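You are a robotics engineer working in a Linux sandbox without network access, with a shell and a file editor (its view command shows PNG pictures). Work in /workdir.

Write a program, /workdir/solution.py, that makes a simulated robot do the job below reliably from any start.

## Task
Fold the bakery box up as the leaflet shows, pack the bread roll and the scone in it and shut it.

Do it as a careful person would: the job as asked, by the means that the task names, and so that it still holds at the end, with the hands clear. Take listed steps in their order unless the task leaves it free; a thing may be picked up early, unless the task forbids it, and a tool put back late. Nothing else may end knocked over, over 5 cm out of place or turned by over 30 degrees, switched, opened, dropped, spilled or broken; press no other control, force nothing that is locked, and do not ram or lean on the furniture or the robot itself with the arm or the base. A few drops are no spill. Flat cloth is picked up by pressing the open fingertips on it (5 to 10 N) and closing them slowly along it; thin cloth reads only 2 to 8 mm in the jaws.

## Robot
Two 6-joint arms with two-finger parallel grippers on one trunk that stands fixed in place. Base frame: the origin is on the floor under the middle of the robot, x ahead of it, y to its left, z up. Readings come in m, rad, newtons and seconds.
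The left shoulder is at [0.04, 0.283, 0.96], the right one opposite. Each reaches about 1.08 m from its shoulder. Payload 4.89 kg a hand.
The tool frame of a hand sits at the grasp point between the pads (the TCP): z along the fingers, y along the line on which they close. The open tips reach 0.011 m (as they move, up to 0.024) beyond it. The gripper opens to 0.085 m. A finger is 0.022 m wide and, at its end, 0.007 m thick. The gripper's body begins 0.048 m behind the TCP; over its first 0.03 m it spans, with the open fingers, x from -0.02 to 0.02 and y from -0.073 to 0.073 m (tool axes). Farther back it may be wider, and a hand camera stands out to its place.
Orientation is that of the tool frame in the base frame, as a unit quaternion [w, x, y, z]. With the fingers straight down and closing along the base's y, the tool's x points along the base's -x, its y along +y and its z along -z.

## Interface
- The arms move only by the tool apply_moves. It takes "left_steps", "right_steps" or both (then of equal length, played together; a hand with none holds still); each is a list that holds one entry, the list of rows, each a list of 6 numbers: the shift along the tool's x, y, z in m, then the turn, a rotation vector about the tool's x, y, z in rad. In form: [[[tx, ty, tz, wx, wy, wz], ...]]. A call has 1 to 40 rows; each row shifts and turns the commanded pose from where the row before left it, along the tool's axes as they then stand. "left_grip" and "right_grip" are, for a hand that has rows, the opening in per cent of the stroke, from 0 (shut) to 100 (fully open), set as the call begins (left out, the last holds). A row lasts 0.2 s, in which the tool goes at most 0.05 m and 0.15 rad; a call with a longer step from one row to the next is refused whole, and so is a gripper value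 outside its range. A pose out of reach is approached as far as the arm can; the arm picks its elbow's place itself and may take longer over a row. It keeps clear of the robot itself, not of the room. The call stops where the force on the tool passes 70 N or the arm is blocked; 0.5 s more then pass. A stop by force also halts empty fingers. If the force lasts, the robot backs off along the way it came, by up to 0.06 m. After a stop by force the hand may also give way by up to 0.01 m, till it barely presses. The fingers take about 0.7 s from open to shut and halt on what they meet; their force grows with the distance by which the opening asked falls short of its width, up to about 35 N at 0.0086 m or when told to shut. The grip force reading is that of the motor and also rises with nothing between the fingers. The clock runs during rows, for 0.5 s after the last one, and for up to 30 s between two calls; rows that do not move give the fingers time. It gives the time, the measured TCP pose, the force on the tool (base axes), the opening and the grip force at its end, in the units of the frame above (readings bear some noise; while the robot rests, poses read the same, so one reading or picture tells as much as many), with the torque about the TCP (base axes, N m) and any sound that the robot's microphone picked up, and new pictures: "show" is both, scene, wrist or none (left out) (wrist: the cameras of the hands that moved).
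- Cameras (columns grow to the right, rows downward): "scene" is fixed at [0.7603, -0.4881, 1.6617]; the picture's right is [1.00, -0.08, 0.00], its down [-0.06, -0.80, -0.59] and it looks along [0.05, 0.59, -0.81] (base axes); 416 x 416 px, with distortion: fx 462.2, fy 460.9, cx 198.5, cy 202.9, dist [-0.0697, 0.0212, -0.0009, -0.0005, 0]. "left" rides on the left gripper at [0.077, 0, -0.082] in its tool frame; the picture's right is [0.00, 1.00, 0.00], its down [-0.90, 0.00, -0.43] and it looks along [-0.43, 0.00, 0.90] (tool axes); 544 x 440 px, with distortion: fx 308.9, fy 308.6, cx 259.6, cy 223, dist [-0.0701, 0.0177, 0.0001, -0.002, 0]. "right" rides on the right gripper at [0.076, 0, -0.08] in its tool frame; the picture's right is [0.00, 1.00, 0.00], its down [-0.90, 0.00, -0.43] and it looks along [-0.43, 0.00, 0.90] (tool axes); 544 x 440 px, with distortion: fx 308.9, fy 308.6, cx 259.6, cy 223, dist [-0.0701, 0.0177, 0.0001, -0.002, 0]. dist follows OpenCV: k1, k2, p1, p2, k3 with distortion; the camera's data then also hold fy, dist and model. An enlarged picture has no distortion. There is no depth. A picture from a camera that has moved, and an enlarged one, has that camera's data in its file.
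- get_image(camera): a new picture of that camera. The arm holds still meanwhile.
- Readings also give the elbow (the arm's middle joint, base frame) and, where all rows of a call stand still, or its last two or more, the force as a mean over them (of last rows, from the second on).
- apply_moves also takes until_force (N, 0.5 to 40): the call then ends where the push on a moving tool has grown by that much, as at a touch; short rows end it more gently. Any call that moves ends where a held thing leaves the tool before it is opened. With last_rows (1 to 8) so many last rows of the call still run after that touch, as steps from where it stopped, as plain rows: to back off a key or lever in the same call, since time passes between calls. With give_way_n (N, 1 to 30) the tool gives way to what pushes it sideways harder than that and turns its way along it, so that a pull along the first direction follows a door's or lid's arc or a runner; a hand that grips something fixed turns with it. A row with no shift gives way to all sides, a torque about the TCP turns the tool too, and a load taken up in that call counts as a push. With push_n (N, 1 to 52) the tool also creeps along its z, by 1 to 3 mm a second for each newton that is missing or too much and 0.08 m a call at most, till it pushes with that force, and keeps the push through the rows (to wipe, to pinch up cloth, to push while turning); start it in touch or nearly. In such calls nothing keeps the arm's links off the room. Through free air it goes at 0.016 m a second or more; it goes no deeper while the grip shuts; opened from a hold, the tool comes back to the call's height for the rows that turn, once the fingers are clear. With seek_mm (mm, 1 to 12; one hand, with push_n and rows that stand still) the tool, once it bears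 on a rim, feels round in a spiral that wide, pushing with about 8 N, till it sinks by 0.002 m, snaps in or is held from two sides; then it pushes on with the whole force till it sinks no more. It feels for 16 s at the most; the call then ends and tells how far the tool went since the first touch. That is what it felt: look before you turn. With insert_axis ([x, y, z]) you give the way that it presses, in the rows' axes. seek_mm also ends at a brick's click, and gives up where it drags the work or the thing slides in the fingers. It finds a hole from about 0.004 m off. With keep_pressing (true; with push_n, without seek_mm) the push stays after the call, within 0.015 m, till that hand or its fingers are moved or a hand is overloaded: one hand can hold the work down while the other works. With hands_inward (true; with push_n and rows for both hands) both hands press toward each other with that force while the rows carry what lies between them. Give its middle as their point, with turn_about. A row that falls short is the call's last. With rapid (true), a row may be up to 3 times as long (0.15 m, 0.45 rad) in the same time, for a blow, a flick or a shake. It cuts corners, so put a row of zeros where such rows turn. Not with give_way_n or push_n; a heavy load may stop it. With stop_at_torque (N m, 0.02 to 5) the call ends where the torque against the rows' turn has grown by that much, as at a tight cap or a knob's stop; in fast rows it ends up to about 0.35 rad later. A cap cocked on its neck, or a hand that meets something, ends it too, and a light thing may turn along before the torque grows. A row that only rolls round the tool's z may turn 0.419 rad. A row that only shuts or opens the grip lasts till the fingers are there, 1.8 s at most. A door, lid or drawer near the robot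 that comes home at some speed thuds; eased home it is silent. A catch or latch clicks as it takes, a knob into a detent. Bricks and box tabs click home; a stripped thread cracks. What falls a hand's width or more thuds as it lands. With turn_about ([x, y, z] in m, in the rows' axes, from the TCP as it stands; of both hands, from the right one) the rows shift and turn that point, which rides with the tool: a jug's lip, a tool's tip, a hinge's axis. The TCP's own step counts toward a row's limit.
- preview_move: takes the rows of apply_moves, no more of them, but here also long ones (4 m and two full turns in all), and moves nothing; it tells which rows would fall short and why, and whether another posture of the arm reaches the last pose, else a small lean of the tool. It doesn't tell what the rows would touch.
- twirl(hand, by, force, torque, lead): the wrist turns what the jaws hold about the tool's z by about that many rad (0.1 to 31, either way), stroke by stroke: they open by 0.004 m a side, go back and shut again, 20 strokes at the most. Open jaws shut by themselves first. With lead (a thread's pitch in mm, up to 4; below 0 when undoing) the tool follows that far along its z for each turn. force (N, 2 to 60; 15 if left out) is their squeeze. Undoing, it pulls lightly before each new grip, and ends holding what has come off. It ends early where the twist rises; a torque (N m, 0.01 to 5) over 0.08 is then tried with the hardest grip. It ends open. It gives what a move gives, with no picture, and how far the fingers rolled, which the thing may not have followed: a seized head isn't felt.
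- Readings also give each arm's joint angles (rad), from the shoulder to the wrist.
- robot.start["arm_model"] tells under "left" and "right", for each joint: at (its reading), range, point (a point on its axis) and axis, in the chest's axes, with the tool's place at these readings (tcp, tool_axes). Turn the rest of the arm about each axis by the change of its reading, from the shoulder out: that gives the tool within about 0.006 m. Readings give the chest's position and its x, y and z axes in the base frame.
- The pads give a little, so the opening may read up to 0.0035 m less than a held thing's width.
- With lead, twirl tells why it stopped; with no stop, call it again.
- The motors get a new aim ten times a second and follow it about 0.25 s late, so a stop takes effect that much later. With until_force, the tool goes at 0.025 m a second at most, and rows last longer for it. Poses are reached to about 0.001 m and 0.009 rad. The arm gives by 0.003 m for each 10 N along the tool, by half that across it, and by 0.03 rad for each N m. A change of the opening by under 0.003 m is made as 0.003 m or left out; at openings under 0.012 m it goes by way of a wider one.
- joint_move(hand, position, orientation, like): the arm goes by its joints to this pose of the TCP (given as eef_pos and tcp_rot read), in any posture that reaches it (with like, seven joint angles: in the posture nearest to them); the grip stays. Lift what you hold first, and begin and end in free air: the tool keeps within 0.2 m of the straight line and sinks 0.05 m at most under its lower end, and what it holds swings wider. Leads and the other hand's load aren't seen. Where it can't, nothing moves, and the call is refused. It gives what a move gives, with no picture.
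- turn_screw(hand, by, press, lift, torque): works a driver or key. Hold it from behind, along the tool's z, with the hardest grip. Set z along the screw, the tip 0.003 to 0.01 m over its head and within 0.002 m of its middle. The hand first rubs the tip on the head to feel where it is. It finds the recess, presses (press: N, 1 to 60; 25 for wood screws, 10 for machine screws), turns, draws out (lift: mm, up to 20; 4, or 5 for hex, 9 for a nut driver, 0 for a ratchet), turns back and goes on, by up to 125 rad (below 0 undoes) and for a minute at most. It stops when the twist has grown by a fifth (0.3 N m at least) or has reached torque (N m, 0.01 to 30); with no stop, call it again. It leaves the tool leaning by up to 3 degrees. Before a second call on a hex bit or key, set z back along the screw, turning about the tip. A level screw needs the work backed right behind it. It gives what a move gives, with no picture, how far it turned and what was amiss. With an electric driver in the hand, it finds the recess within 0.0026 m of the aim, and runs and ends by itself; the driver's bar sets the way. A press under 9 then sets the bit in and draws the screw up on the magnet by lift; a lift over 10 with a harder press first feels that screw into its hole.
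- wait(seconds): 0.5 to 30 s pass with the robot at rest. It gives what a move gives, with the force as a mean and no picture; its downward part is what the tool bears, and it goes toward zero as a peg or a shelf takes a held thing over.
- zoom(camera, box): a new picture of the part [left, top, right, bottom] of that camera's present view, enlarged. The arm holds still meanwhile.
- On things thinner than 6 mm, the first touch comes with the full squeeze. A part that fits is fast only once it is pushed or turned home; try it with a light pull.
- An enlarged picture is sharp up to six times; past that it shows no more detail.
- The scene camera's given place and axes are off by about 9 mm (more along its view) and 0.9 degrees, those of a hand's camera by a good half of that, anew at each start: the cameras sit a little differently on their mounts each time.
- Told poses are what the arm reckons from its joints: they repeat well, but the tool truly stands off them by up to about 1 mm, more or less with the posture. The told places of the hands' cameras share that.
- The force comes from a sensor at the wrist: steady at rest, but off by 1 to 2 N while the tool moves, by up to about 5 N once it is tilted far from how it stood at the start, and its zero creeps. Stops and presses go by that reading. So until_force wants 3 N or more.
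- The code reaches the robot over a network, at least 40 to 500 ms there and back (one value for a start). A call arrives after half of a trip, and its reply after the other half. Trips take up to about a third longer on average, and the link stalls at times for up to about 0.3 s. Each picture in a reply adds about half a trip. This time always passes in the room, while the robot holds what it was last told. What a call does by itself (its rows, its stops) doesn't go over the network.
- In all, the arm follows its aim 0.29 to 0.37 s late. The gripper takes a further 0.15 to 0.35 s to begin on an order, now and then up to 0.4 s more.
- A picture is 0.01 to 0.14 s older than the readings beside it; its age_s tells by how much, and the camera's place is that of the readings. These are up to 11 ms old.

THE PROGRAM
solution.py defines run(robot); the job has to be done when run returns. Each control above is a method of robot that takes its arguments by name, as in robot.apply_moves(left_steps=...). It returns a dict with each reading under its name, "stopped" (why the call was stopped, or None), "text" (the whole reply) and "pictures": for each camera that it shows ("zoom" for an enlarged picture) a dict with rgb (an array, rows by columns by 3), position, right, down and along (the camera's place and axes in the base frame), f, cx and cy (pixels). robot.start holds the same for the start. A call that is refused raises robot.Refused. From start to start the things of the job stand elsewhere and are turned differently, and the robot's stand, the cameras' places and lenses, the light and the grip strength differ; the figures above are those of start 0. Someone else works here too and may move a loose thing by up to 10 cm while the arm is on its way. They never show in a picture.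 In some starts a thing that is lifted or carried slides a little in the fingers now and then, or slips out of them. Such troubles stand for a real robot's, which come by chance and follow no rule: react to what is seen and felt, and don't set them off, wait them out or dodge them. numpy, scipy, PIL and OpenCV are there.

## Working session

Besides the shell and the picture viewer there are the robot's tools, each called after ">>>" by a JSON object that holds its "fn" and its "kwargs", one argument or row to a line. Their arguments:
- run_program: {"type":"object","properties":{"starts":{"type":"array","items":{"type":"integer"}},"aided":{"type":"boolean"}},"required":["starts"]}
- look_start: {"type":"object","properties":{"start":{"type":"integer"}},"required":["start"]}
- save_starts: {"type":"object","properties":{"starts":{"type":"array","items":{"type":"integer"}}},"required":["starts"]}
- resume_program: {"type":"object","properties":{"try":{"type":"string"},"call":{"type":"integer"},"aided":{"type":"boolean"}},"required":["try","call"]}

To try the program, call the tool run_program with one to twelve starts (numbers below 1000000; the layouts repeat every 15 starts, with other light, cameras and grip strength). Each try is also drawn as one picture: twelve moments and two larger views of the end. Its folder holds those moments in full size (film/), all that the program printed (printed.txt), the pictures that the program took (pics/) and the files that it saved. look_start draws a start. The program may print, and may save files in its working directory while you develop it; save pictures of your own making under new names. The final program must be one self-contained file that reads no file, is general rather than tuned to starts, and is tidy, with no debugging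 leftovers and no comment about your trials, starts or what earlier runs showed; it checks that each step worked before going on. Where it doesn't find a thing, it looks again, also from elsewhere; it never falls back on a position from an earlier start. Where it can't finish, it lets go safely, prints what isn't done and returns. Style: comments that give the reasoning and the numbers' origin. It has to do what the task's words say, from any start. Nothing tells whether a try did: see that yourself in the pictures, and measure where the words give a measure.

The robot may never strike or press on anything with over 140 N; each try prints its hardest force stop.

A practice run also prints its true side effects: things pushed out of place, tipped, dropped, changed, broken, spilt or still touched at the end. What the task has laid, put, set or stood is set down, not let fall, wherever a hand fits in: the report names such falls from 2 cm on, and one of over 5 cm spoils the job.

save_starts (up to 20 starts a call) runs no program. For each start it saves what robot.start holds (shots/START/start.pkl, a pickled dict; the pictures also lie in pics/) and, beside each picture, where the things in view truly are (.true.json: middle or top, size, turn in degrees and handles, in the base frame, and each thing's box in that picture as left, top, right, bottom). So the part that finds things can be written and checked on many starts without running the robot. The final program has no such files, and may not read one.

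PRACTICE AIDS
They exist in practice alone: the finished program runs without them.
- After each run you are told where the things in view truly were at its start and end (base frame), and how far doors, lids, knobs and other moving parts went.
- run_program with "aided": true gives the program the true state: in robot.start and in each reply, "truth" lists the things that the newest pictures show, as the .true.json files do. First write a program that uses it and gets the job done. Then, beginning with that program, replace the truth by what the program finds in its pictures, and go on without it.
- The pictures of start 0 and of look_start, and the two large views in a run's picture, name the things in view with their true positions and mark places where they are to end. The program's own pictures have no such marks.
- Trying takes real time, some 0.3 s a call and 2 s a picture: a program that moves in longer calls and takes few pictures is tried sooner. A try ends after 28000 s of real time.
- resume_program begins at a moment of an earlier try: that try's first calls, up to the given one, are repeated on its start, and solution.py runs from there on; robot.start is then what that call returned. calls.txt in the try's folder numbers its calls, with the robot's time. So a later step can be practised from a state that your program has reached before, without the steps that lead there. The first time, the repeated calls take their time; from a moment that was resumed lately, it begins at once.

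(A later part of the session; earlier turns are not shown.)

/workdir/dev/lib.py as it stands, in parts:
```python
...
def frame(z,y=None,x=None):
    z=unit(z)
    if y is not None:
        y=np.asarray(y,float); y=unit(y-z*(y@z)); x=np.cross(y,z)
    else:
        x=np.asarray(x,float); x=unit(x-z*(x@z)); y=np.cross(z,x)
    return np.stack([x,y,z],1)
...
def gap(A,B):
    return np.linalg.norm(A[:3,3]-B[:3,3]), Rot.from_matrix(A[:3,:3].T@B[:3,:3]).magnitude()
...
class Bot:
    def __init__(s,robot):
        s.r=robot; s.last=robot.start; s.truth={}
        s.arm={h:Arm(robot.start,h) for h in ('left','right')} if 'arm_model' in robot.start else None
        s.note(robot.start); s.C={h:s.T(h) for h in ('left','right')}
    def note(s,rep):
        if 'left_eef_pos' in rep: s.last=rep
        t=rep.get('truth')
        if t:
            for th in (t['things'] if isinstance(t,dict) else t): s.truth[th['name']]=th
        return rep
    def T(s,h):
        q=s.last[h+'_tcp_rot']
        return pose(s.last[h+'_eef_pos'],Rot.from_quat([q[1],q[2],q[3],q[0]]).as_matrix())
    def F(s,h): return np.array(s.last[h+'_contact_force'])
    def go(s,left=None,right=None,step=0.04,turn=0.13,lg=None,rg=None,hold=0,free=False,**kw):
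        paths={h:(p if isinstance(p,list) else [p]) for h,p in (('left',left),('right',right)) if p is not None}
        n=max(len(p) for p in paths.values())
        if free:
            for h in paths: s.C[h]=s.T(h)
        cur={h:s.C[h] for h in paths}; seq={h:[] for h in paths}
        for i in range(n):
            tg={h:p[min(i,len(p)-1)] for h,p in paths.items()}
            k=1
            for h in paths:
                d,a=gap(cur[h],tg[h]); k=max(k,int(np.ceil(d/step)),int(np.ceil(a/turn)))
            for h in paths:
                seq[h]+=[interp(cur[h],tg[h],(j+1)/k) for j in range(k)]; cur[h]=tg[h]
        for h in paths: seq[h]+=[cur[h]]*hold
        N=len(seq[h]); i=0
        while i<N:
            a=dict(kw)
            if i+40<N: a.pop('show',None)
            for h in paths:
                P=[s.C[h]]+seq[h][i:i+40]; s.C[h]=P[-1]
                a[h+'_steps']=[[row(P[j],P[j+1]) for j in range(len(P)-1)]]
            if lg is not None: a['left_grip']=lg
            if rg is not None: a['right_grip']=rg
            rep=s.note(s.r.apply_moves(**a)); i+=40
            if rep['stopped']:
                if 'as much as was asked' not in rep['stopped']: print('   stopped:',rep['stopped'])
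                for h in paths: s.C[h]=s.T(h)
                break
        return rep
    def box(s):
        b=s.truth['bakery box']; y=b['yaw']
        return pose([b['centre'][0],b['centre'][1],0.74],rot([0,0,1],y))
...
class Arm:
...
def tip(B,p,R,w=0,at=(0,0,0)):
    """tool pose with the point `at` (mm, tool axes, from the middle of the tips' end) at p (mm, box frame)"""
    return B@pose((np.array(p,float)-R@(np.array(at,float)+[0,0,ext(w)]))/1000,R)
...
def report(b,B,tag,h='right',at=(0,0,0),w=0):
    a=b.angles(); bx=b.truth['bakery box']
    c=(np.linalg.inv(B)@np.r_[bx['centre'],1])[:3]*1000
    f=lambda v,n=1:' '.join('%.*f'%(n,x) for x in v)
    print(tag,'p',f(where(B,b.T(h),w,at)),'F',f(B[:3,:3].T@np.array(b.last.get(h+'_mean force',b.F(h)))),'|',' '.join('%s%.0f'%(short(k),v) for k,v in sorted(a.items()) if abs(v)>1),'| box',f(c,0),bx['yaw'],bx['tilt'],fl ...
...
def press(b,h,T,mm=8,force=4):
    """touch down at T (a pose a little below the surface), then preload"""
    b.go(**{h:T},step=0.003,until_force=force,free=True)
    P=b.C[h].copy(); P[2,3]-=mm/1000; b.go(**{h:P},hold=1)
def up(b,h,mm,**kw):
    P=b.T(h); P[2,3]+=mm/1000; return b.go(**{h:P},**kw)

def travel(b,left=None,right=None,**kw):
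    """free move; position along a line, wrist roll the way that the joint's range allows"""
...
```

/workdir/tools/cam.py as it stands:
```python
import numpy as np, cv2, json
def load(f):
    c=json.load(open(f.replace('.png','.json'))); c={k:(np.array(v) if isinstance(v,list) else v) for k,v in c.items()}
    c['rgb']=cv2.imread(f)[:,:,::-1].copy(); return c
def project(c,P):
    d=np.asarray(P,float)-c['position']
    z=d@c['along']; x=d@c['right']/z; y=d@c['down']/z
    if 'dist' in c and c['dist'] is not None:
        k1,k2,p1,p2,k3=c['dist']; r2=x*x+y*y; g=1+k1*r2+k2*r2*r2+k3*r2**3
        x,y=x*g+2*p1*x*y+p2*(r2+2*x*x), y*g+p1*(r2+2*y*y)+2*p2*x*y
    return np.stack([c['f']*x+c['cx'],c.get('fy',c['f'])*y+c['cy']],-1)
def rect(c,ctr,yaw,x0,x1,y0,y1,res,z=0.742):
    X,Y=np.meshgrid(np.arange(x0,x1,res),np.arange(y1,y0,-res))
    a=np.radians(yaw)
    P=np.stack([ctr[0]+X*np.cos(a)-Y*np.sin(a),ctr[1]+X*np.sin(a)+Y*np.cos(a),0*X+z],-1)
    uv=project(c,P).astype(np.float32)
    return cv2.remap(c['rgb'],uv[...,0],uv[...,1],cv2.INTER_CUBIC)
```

>>> {"fn": "run_program", "kwargs": {
  "starts": [14],
  "aided": true
}}

```text
start 14: the program ran to its end; ended at 91 s after 26 calls; force stops 0; side effects: rollbox is still touched; picture: runs/014_start14/film.png
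truly, at the start (base frame, m): bakery box middle [0.537, 0.013, 0.741], turned -83.0 degrees; bread roll middle [0.679, -0.282, 0.768], turned -90.0 degrees; bakery box inside top [0.541, 0.014, 0.742], turned -83.0 degrees; scone middle [0.679, -0.378, 0.768], turned -90.0 degrees; bakery box left wall top middle [0.521, 0.149, 0.741], turned to -0.0 degrees (shut 90.0, open 0.0); bakery box left outer wall middle [0.524, 0.12, 0.741], turned to -0.0 degrees (shut 90.0, open 0.0); bakery box left inner wall middle [0.517, 0.178, 0.741], turned to -0.0 degrees (shut 90.0, open 0.0); bakery box left back ear middle [0.601, 0.122, 0.741], turned to 0.0 degrees (shut 90.0, open 0.0); bakery box left front ear middle [0.45, 0.104, 0.741], turned to -0.0 degrees (shut 90.0, open 0.0); bakery box back wall middle [0.615, 0.022, 0.741], turned to -0.0 degrees (shut 90.0, open 0.0); bakery box left lid wing middle [0.681, 0.124, 0.741], turned to 0.0 degrees (shut 90.0, open 0.0); bakery box front wall middle [0.46, 0.004, 0.741], turned to 0.0 degrees (shut 90.0, open 0.0); bakery box lid middle [0.691, 0.032, 0.741], turned to -0.0 degrees (shut 90.0, open 0.0); bakery box right back ear middle [0.625, -0.078, 0.741], turned to 0.0 degrees (shut 90.0, open 0.0); bakery box right outer wall middle [0.55, -0.094, 0.741], turned to -0.0 degrees (shut 90.0, open 0.0); bakery box tuck flap middle [0.764, 0.041, 0.741], turned to -0.0 degrees (shut 90.0, open 0.0)
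truly, at the end (base frame, m): bakery box middle [0.467, 0.011, 0.741], turned -89.0 degrees; bread roll middle [0.679, -0.282, 0.768], turned -90.0 degrees; bakery box inside top [0.471, 0.011, 0.742], turned -89.0 degrees; scone middle [0.679, -0.378, 0.768], turned -90.0 degrees; bakery box front wall middle [0.4, 0.01, 0.762], turned to 53.0 degrees (shut 90.0, open 0.0); bakery box back wall middle [0.545, 0.012, 0.741], turned to 0.0 degrees (shut 90.0, open 0.0); bakery box right front ear middle [0.402, -0.09, 0.761], turned to 0.0 degrees (shut 90.0, open 0.0); bakery box right outer wall middle [0.468, -0.097, 0.741], turned to 0.0 degrees (shut 90.0, open 0.0); bakery box left outer wall middle [0.466, 0.119, 0.741], turned to 0.0 degrees (shut 90.0, open 0.0); bakery box left front ear middle [0.4, 0.111, 0.761], turned to 0.0 degrees (shut 90.0, open 0.0); bakery box right back ear middle [0.545, -0.089, 0.741], turned to 0.1 degrees (shut 90.0, open 0.0); bakery box left back ear middle [0.542, 0.112, 0.741], turned to 0.0 degrees (shut 90.0, open 0.0); bakery box right wall top middle [0.469, -0.126, 0.741], turned to -0.0 degrees (shut 90.0, open 0.0); bakery box left wall top middle [0.466, 0.148, 0.741], turned to -0.0 degrees (shut 90.0, open 0.0); bakery box lid middle [0.622, 0.013, 0.741], turned to -0.0 degrees (shut 90.0, open 0.0); bakery box right inner wall middle [0.469, -0.155, 0.741], turned to -0.0 degrees (shut 90.0, open 0.0)
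truly, parts that move: bakery box left wall top turns from 90 (shut) to 0 (open) degrees: -0 at the start, -0 to -0 on the way, -0 at the end; bakery box left outer wall turns from 90 (shut) to 0 (open) degrees: -0 at the start, -0 to -0 on the way, 0 at the end; bakery box left inner wall turns from 90 (shut) to 0 (open) degrees: -0 at the start, -0 to -0 on the way, -0 at the end; bakery box left back ear turns from 90 (shut) to 0 (open) degrees: 0 at the start, 0 to 0 on the way, 0 at the end; bakery box left front ear turns from 90 (shut) to 0 (open) degrees: -0 at the start, -0 to -0 on the way, 0 at the end; bakery box back wall turns from 90 (shut) to 0 (open) degrees: -0 at the start, -0 to -0 on the way, 0 at the end; bakery box left lid wing turns from 90 (shut) to 0 (open) degrees: 0 at the start, 0 to 0 on the way, 0 at the end; bakery box front wall turns from 90 (shut) to 0 (open) degrees: 0 at the start, 0 to 103.4 on the way, 53 at the end
zero  L 0.2 0.5 9.9 F 0.3 0.4 0.1 w85 R 434.4 -67.8 294.5 F 0.2 -0.2 -0.4 w85 |  | box 0 0 1 -83.0 0
press  L 0.3 -0.4 1.5 F -1.8 -1.6 9.7 w86 R 434.1 -68.1 294.6 F 0.2 -0.2 -0.5 w85 |  | box 0 0 1 -83.0 0
dragged  L 0.6 2.0 1.3 F 0.1 3.5 7.7 w86 R 438.1 70.2 294.5 F 0.2 -0.2 -0.4 w85 |  | box 2 7 1 -89.0 0
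zero p 25.4 -109.7 -16.1 F 0.4 -0.3 1.5 |  | box 0 0 1 -89.0 0
at 0 p 25.5 -100.7 9.1 F 0.2 -1.6 -0.7 | F13 | box 0 0 1 -89.0 0
   back p 25.3 -96.9 -7.9 F -0.2 -0.1 1.5 | F1 | box 0 0 1 -89.0 0
at 25 p 25.6 -96.9 26.2 F -0.4 -0.9 -0.7 | F30 | box 0 1 1 -89.0 0
   back p 25.4 -96.7 -7.6 F -0.4 -0.6 1.7 | F12 | box 0 1 1 -89.0 0
at 55 p 25.2 -83.3 42.4 F 0.3 -1.0 -1.0 | F53 | box 0 1 1 -89.0 0
   back p 25.4 -97.9 -4.5 F 0.1 -0.2 1.7 | F25 | box 0 1 1 -89.0 0
at 75 p 25.4 -71.0 47.8 F 0.3 -2.2 1.6 | F67 | box 0 1 1 -89.0 0
   back p 25.4 -100.1 9.3 F -0.5 -0.3 1.5 | F33 | box 0 1 1 -89.0 0
at 90 p 25.3 -60.5 49.8 F -0.7 -2.3 1.6 | F79 | box 0 1 1 -89.0 0
   back p 25.3 -99.0 19.6 F -0.3 0.0 1.8 | F39 | box 0 1 1 -89.0 0
at 105 p 25.6 -50.2 48.0 F -0.5 -2.3 2.4 | F91 | box 0 1 1 -89.0 0
   back p 25.7 -94.9 29.8 F -0.3 0.2 1.5 | F46 | box 0 1 1 -89.0 0
at 120 p 25.6 -40.7 44.1 F -1.0 -1.8 2.4 | F103 | box 0 1 1 -89.0 0
   back p 25.8 -88.6 38.0 F -0.3 0.0 1.3 | F53 | box 0 1 1 -89.0 0
wait p 25.8 -88.6 38.0 F -0.4 0.0 1.2 | F53 | box 0 1 1 -89.0 0
```

```bash
cd /workdir
python3 - <<'E'
s=open('/workdir/dev/lib.py').read()
s=s.replace("s.arm={h:Arm(robot.start,h) for h in ('left','right')} if 'arm_model' in robot.start else None","st=robot.start if 'arm_model' in robot.start else __import__('pickle').load(open('/workdir/shots/14/start.pkl','rb'))\n        s.arm={h:Arm(st,h) for h in ('left','right')}")
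s=s.replace("        return rep\n    def box","        for h in paths:\n            d,a=gap(s.T(h),s.C[h])\n            if (d>0.004 and np.linalg.norm(s.F(h))<4) or a>0.03: print('   OFF',h,round(d,4),round(a,3),[l for l in rep['text'].split(chr(10)) if ': [' not in l and len(l)>40])\n        return rep\n    def box")
open('/workdir/dev/lib.py','w').write(s)
E
cat > dev/e7.py <<'E'
def run(robot):
    b=Bot(robot); b.note(robot.get_image(camera='scene')); B=b.box(); A=(11,0,0)
    up(b,'left',40); up(b,'left',20,free=True)
    Rh=frame([0.5,0,-0.866],x=[-1,0,0])
    travel(b,left=tip(B,[-160,0,50],Rh,68),lg=80)
    press(b,'left',tip(B,[-160,0,0],Rh,68),8)
    Rp=frame([0,0.34,-0.94],x=[0,1,0])
    arc=lambda a,r=42: tip(B,[25,-51-r*np.cos(a*D),0.75+r*np.sin(a*D)],Rp,at=A)
    b.go(right=arc(40,48),free=True); b.go(right=arc(40,48),free=True,show='scene')
    rep=lambda tag: report(b,B,tag,'right',A)
    rep('zero')
    a0=40
    for a1 in (103,103,130,150,160,170,176,176):
        b.go(right=[arc(a) for a in np.linspace(a0,a1,10)],hold=3,step=0.01); rep('at %d'%a1)
        a0=45
        b.go(right=[arc(a) for a in np.linspace(a1,a0,10)],hold=3,step=0.01); rep('   back')
    b.note(robot.wait(seconds=20)); rep('wait')
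    robot.zoom(camera='scene', box=[35,170,215,350])
E
cat dev/lib.py dev/e7.py > solution.py
```

```text
(no output)
```

>>> {"fn": "resume_program", "kwargs": {
  "try": "runs/014_start14",
  "call": 26,
  "aided": true
}}

```text
start 14: the program ran to its end; ended at 193 s after 26 calls; force stops 0; side effects: rollbox left inner is still touched; picture: runs/015_start14/film.png
truly, at the start (base frame, m): bakery box middle [0.537, 0.013, 0.741], turned -83.0 degrees; bread roll middle [0.679, -0.282, 0.768], turned -90.0 degrees; bakery box inside top [0.541, 0.014, 0.742], turned -83.0 degrees; scone middle [0.679, -0.378, 0.768], turned -90.0 degrees; bakery box left wall top middle [0.521, 0.149, 0.741], turned to -0.0 degrees (shut 90.0, open 0.0); bakery box left outer wall middle [0.524, 0.12, 0.741], turned to -0.0 degrees (shut 90.0, open 0.0); bakery box left inner wall middle [0.517, 0.178, 0.741], turned to -0.0 degrees (shut 90.0, open 0.0); bakery box left back ear middle [0.601, 0.122, 0.741], turned to 0.0 degrees (shut 90.0, open 0.0); bakery box left front ear middle [0.45, 0.104, 0.741], turned to -0.0 degrees (shut 90.0, open 0.0); bakery box back wall middle [0.615, 0.022, 0.741], turned to -0.0 degrees (shut 90.0, open 0.0); bakery box left lid wing middle [0.681, 0.124, 0.741], turned to 0.0 degrees (shut 90.0, open 0.0); bakery box front wall middle [0.46, 0.004, 0.741], turned to 0.0 degrees (shut 90.0, open 0.0); bakery box lid middle [0.691, 0.032, 0.741], turned to -0.0 degrees (shut 90.0, open 0.0); bakery box right back ear middle [0.625, -0.078, 0.741], turned to 0.0 degrees (shut 90.0, open 0.0); bakery box right outer wall middle [0.55, -0.094, 0.741], turned to -0.0 degrees (shut 90.0, open 0.0); bakery box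 tuck flap middle [0.764, 0.041, 0.741], turned to -0.0 degrees (shut 90.0, open 0.0)
truly, at the end (base frame, m): bakery box middle [0.471, 0.012, 0.741], turned -88.0 degrees; bread roll middle [0.679, -0.282, 0.768], turned -90.0 degrees; bakery box inside top [0.475, 0.012, 0.742], turned -88.0 degrees; scone middle [0.679, -0.378, 0.768], turned -90.0 degrees; bakery box left inner wall middle [0.466, 0.178, 0.741], turned to 0.2 degrees (shut 90.0, open 0.0); bakery box left wall top middle [0.467, 0.149, 0.741], turned to -0.2 degrees (shut 90.0, open 0.0); bakery box left outer wall middle [0.468, 0.12, 0.741], turned to -0.0 degrees (shut 90.0, open 0.0); bakery box front wall middle [0.422, 0.01, 0.767], turned to 95.1 degrees (shut 90.0, open 0.0); bakery box right front ear middle [0.414, -0.087, 0.767], turned to -30.9 degrees (shut 90.0, open 0.0); bakery box left front ear middle [0.408, 0.107, 0.767], turned to -30.9 degrees (shut 90.0, open 0.0); bakery box left back ear middle [0.544, 0.114, 0.741], turned to 0.1 degrees (shut 90.0, open 0.0); bakery box right outer wall middle [0.474, -0.096, 0.741], turned to 0.1 degrees (shut 90.0, open 0.0); bakery box right wall top middle [0.475, -0.126, 0.741], turned to 0.0 degrees (shut 90.0, open 0.0); bakery box left lid wing middle [0.624, 0.109, 0.741], turned to 0.1 degrees (shut 90.0, open 0.0); bakery box right inner wall middle [0.476, -0.154, 0.741], turned to 0.0 degrees (shut 90.0, open 0.0); bakery box back wall middle [0.549, 0.014, 0.741], turned to -0.0 degrees (shut 90.0, open 0.0)
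truly, parts that move: bakery box left wall top turns from 90 (shut) to 0 (open) degrees: -0 at the start, -0.3 to -0 on the way, -0.2 at the end; bakery box left outer wall turns from 90 (shut) to 0 (open) degrees: -0 at the start, -0.2 to 0.1 on the way, -0 at the end; bakery box left inner wall turns from 90 (shut) to 0 (open) degrees: -0 at the start, -0 to 0.3 on the way, 0.2 at the end; bakery box left back ear turns from 90 (shut) to 0 (open) degrees: 0 at the start, 0 to 0.1 on the way, 0.1 at the end; bakery box left front ear turns from 90 (shut) to 0 (open) degrees: -0 at the start, -54.8 to -0 on the way, -30.9 at the end; bakery box back wall turns from 90 (shut) to 0 (open) degrees: -0 at the start, -0 to -0 on the way, -0 at the end; bakery box left lid wing turns from 90 (shut) to 0 (open) degrees: 0 at the start, 0 to 0.1 on the way, 0.1 at the end; bakery box front wall turns from 90 (shut) to 0 (open) degrees: 0 at the start, 0 to 161.5 on the way, 95.1 at the end
   OFF left 0.0078 0.003 []
zero p 24.6 -88.1 31.7 F -0.3 -0.2 0.7 | F53 | box 0 -0 1 -89.0 0
at 103 p 24.8 -42.0 41.5 F -0.4 -2.3 0.8 | F104 | box 0 -0 1 -89.0 0
   back p 24.8 -81.1 30.0 F -0.4 -0.1 0.9 | F56 | box 0 -0 1 -89.0 0
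at 103 p 24.9 -41.7 42.0 F 0.5 -1.9 0.6 | F104 | box 0 -0 1 -89.0 0
   back p 25.0 -80.6 30.3 F 0.0 0.2 0.7 | F58 | box 0 -0 1 -89.0 0
at 130 p 24.7 -23.9 32.8 F -0.1 -1.9 1.2 | F131 | box 0 -0 1 -89.0 0
   back p 25.1 -80.6 30.0 F -0.3 0.1 0.8 | F69 | box 0 -0 1 -89.0 0
at 150 p 25.0 -15.7 23.6 F 1.4 -5.4 8.1 | F147 lfe-10 rfe-10 | box 0 1 1 -89.0 0
   back p 24.7 -81.0 30.1 F -0.3 0.1 0.8 | F79 | box 0 1 1 -89.0 0
at 160 p 24.7 -13.0 20.8 F 2.5 -8.7 15.8 | F152 lfe-18 rfe-18 | box 0 2 1 -89.0 0
   back p 24.9 -80.9 30.8 F -0.4 0.2 1.0 | F84 lfe-7 rfe-7 | box 0 2 1 -89.0 0
at 170 p 23.9 -9.2 16.3 F 2.3 -5.4 24.5 | F158 lfe-31 rfe-31 | box -1 4 1 -88.0 0
   back p 25.0 -80.9 30.5 F -0.1 0.5 1.2 | F90 lfe-17 rfe-17 | box -1 4 1 -88.0 0
at 176 p 24.9 -10.2 14.1 F 5.8 -8.8 29.4 | F161 lfe-46 rfe-46 | box -1 4 1 -88.0 0
   back p 25.4 -80.5 30.4 F -0.3 0.1 0.6 | F93 lfe-26 rfe-26 | box -1 4 1 -88.0 0
at 176 p 24.8 -10.7 13.5 F 5.7 -9.0 27.2 | F162 lfe-55 rfe-55 | box -1 4 1 -88.0 0
   back p 24.9 -80.5 30.5 F -0.3 0.2 1.0 | F95 lfe-31 rfe-31 | box -1 4 1 -88.0 0
wait p 24.9 -80.5 30.6 F -0.5 0.2 1.1 | F95 lfe-31 rfe-31 | box -1 4 1 -88.0 0
```

```bash
cd /workdir
python3 - <<'E'
s=open('/workdir/dev/e7.py').read()
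s=s.replace("for a1 in (103,103,130,150,160,170,176,176):","for a1,t in ((140,0),(140,0),(140,10),(140,30),(140,0),(140,0),(140,0),(140,0),(140,0)):")
s=s.replace("rep('at %d'%a1)","\n        if t: b.note(robot.wait(seconds=t))\n        rep('at %d %d'%(a1,t))").replace("step=0.01); \n","step=0.01)\n")
s=s.replace("    robot.zoom(","    b.note(robot.wait(seconds=30)); rep('wait')\n    robot.zoom(")
open('/workdir/dev/e7.py','w').write(s)
E
cat dev/lib.py dev/e7.py > solution.py
```

```text
(no output)
```

>>> {"fn": "resume_program", "kwargs": {
  "try": "runs/014_start14",
  "call": 26,
  "aided": true
}}

```text
start 14: the program ran to its end; ended at 260 s after 31 calls; force stops 0; side effects: rollbox left inner is still touched; picture: runs/016_start14/film.png
truly, at the start (base frame, m): bakery box middle [0.537, 0.013, 0.741], turned -83.0 degrees; bread roll middle [0.679, -0.282, 0.768], turned -90.0 degrees; bakery box inside top [0.541, 0.014, 0.742], turned -83.0 degrees; scone middle [0.679, -0.378, 0.768], turned -90.0 degrees; bakery box left wall top middle [0.521, 0.149, 0.741], turned to -0.0 degrees (shut 90.0, open 0.0); bakery box left outer wall middle [0.524, 0.12, 0.741], turned to -0.0 degrees (shut 90.0, open 0.0); bakery box left inner wall middle [0.517, 0.178, 0.741], turned to -0.0 degrees (shut 90.0, open 0.0); bakery box left back ear middle [0.601, 0.122, 0.741], turned to 0.0 degrees (shut 90.0, open 0.0); bakery box left front ear middle [0.45, 0.104, 0.741], turned to -0.0 degrees (shut 90.0, open 0.0); bakery box back wall middle [0.615, 0.022, 0.741], turned to -0.0 degrees (shut 90.0, open 0.0); bakery box left lid wing middle [0.681, 0.124, 0.741], turned to 0.0 degrees (shut 90.0, open 0.0); bakery box front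 wall middle [0.46, 0.004, 0.741], turned to 0.0 degrees (shut 90.0, open 0.0); bakery box lid middle [0.691, 0.032, 0.741], turned to -0.0 degrees (shut 90.0, open 0.0); bakery box right back ear middle [0.625, -0.078, 0.741], turned to 0.0 degrees (shut 90.0, open 0.0); bakery box right outer wall middle [0.55, -0.094, 0.741], turned to -0.0 degrees (shut 90.0, open 0.0); bakery box tuck flap middle [0.764, 0.041, 0.741], turned to -0.0 degrees (shut 90.0, open 0.0)
truly, at the end (base frame, m): bakery box middle [0.468, 0.011, 0.741], turned -89.0 degrees; bread roll middle [0.679, -0.282, 0.768], turned -90.0 degrees; bakery box inside top [0.472, 0.011, 0.742], turned -89.0 degrees; scone middle [0.679, -0.378, 0.768], turned -90.0 degrees; bakery box left inner wall middle [0.466, 0.177, 0.741], turned to 0.3 degrees (shut 90.0, open 0.0); bakery box left wall top middle [0.466, 0.148, 0.741], turned to -0.3 degrees (shut 90.0, open 0.0); bakery box front wall middle [0.414, 0.01, 0.767], turned to 83.4 degrees (shut 90.0, open 0.0); bakery box left outer wall middle [0.466, 0.119, 0.741], turned to -0.0 degrees (shut 90.0, open 0.0); bakery box left front ear middle [0.412, 0.111, 0.766], turned to -1.3 degrees (shut 90.0, open 0.0); bakery box right front ear middle [0.415, -0.09, 0.766], turned to -1.3 degrees (shut 90.0, open 0.0); bakery box left back ear middle [0.543, 0.113, 0.741], turned to 0.0 degrees (shut 90.0, open 0.0); bakery box right outer wall middle [0.469, -0.097, 0.741], turned to -0.0 degrees (shut 90.0, open 0.0); bakery box right wall top middle [0.469, -0.126, 0.741], turned to 0.0 degrees (shut 90.0, open 0.0); bakery box left lid wing middle [0.623, 0.106, 0.741], turned to 0.1 degrees (shut 90.0, open 0.0); bakery box right inner wall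 middle [0.47, -0.155, 0.741], turned to -0.0 degrees (shut 90.0, open 0.0); bakery box back wall middle [0.546, 0.012, 0.741], turned to -0.0 degrees (shut 90.0, open 0.0)
truly, parts that move: bakery box left wall top turns from 90 (shut) to 0 (open) degrees: -0 at the start, -0.3 to -0 on the way, -0.3 at the end; bakery box left outer wall turns from 90 (shut) to 0 (open) degrees: -0 at the start, -0 to -0 on the way, -0 at the end; bakery box left inner wall turns from 90 (shut) to 0 (open) degrees: -0 at the start, -0 to 0.3 on the way, 0.3 at the end; bakery box left back ear turns from 90 (shut) to 0 (open) degrees: 0 at the start, 0 to 0 on the way, 0 at the end; bakery box left front ear turns from 90 (shut) to 0 (open) degrees: -0 at the start, -2.7 to -0 on the way, -1.3 at the end; bakery box back wall turns from 90 (shut) to 0 (open) degrees: -0 at the start, -0 to -0 on the way, -0 at the end; bakery box left lid wing turns from 90 (shut) to 0 (open) degrees: 0 at the start, 0 to 0.1 on the way, 0.1 at the end; bakery box front wall turns from 90 (shut) to 0 (open) degrees: 0 at the start, 0 to 140.4 on the way, 83.4 at the end
   OFF left 0.0078 0.003 []
zero p 25.3 -87.9 31.2 F 0.1 -0.6 0.6 | F53 | box 0 -0 1 -89.0 0
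at 140 0 p 24.6 -19.4 28.3 F 0.6 -2.4 2.6 | F140 lfe-2 rfe-2 | box 0 -0 1 -89.0 0
   back p 24.8 -80.6 30.8 F -0.2 -0.1 1.0 | F74 lfe-1 rfe-1 | box 0 -0 1 -89.0 0
at 140 0 p 25.1 -19.1 28.0 F 0.1 -2.3 1.8 | F140 lfe-2 rfe-2 | box 0 1 1 -89.0 0
   back p 24.7 -80.9 30.6 F -0.0 0.0 0.9 | F78 lfe-1 rfe-1 | box 0 1 1 -89.0 0
at 140 10 p 24.7 -19.3 28.2 F 0.1 -1.8 2.2 | F140 lfe-3 rfe-3 | box 0 1 1 -89.0 0
   back p 24.6 -81.0 30.5 F -0.4 0.3 1.4 | F83 lfe-1 rfe-1 | box 0 1 1 -89.0 0
at 140 30 p 24.8 -19.5 28.0 F -0.9 -0.9 2.5 | F140 lfe-2 rfe-2 | box 0 1 1 -89.0 0
   back p 24.5 -80.9 30.8 F -0.1 0.2 0.7 | F83 lfe-1 rfe-1 | box 0 1 1 -89.0 0
at 140 0 p 24.6 -19.3 28.2 F 0.4 -2.1 2.3 | F140 lfe-2 rfe-2 | box 0 1 1 -89.0 0
   back p 25.1 -80.5 30.6 F -0.3 0.0 0.9 | F83 lfe-1 rfe-1 | box 0 1 1 -89.0 0
at 140 0 p 24.8 -19.0 27.9 F 0.2 -2.2 2.1 | F140 lfe-3 rfe-3 | box 0 1 1 -89.0 0
   back p 25.1 -81.1 30.8 F -0.6 0.1 0.6 | F83 lfe-1 rfe-1 | box 0 1 1 -89.0 0
at 140 0 p 24.9 -19.3 28.6 F -0.9 -1.6 2.5 | F139 lfe-2 rfe-2 | box 0 1 1 -89.0 0
   back p 24.7 -80.7 30.6 F -0.5 0.4 0.9 | F83 lfe-1 rfe-1 | box 0 1 1 -89.0 0
at 140 0 p 24.9 -19.3 28.1 F -0.1 -1.2 3.0 | F140 lfe-2 rfe-2 | box 0 1 1 -89.0 0
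   back p 25.1 -80.7 30.5 F -0.1 0.2 0.6 | F83 lfe-1 rfe-1 | box 0 1 1 -89.0 0
at 140 0 p 24.9 -19.1 28.3 F -0.3 -2.3 1.5 | F140 lfe-2 rfe-2 | box 0 1 1 -89.0 0
   back p 24.9 -80.4 30.8 F 0.1 0.1 0.9 | F83 lfe-1 rfe-1 | box 0 1 1 -89.0 0
wait p 24.9 -80.4 30.8 F 0.2 0.1 0.9 | F83 lfe-1 rfe-1 | box 0 1 1 -89.0 0
wait p 24.9 -80.4 30.8 F 0.2 0.1 0.8 | F83 lfe-1 rfe-1 | box 0 1 1 -89.0 0
```

```bash
cd /workdir
python3 - <<'E'
import sys; sys.path.insert(0,'/workdir/tools')
from cam import *
out=[]
for i in range(15):
    c=load(f'/workdir/shots/{i}/pics/000_scene.png'); res=0.004
    im=np.ascontiguousarray(rect(c,(0,0),-90,-0.7,0.7,0.1,1.4,res)[:,:,::-1])
    for y in (-0.42,0.42):
        cv2.circle(im,(int((0.7-y)/res),int((1.4-0.06)/res)),int(0.9/res),(0,0,255),1)
    for x in (0.4,0.6,0.8,1.0): cv2.line(im,(170,int((1.4-x)/res)),(180,int((1.4-x)/res)),(255,0,0),1)
    cv2.putText(im,str(i),(3,15),0,0.6,(0,255,255),2); out.append(im)
out.append(out[0]*0)
cv2.imwrite('/tmp/a.png',np.vstack([np.hstack(out[4*k:4*k+4]) for k in range(4)]))
E
```

```text
(no output)
```

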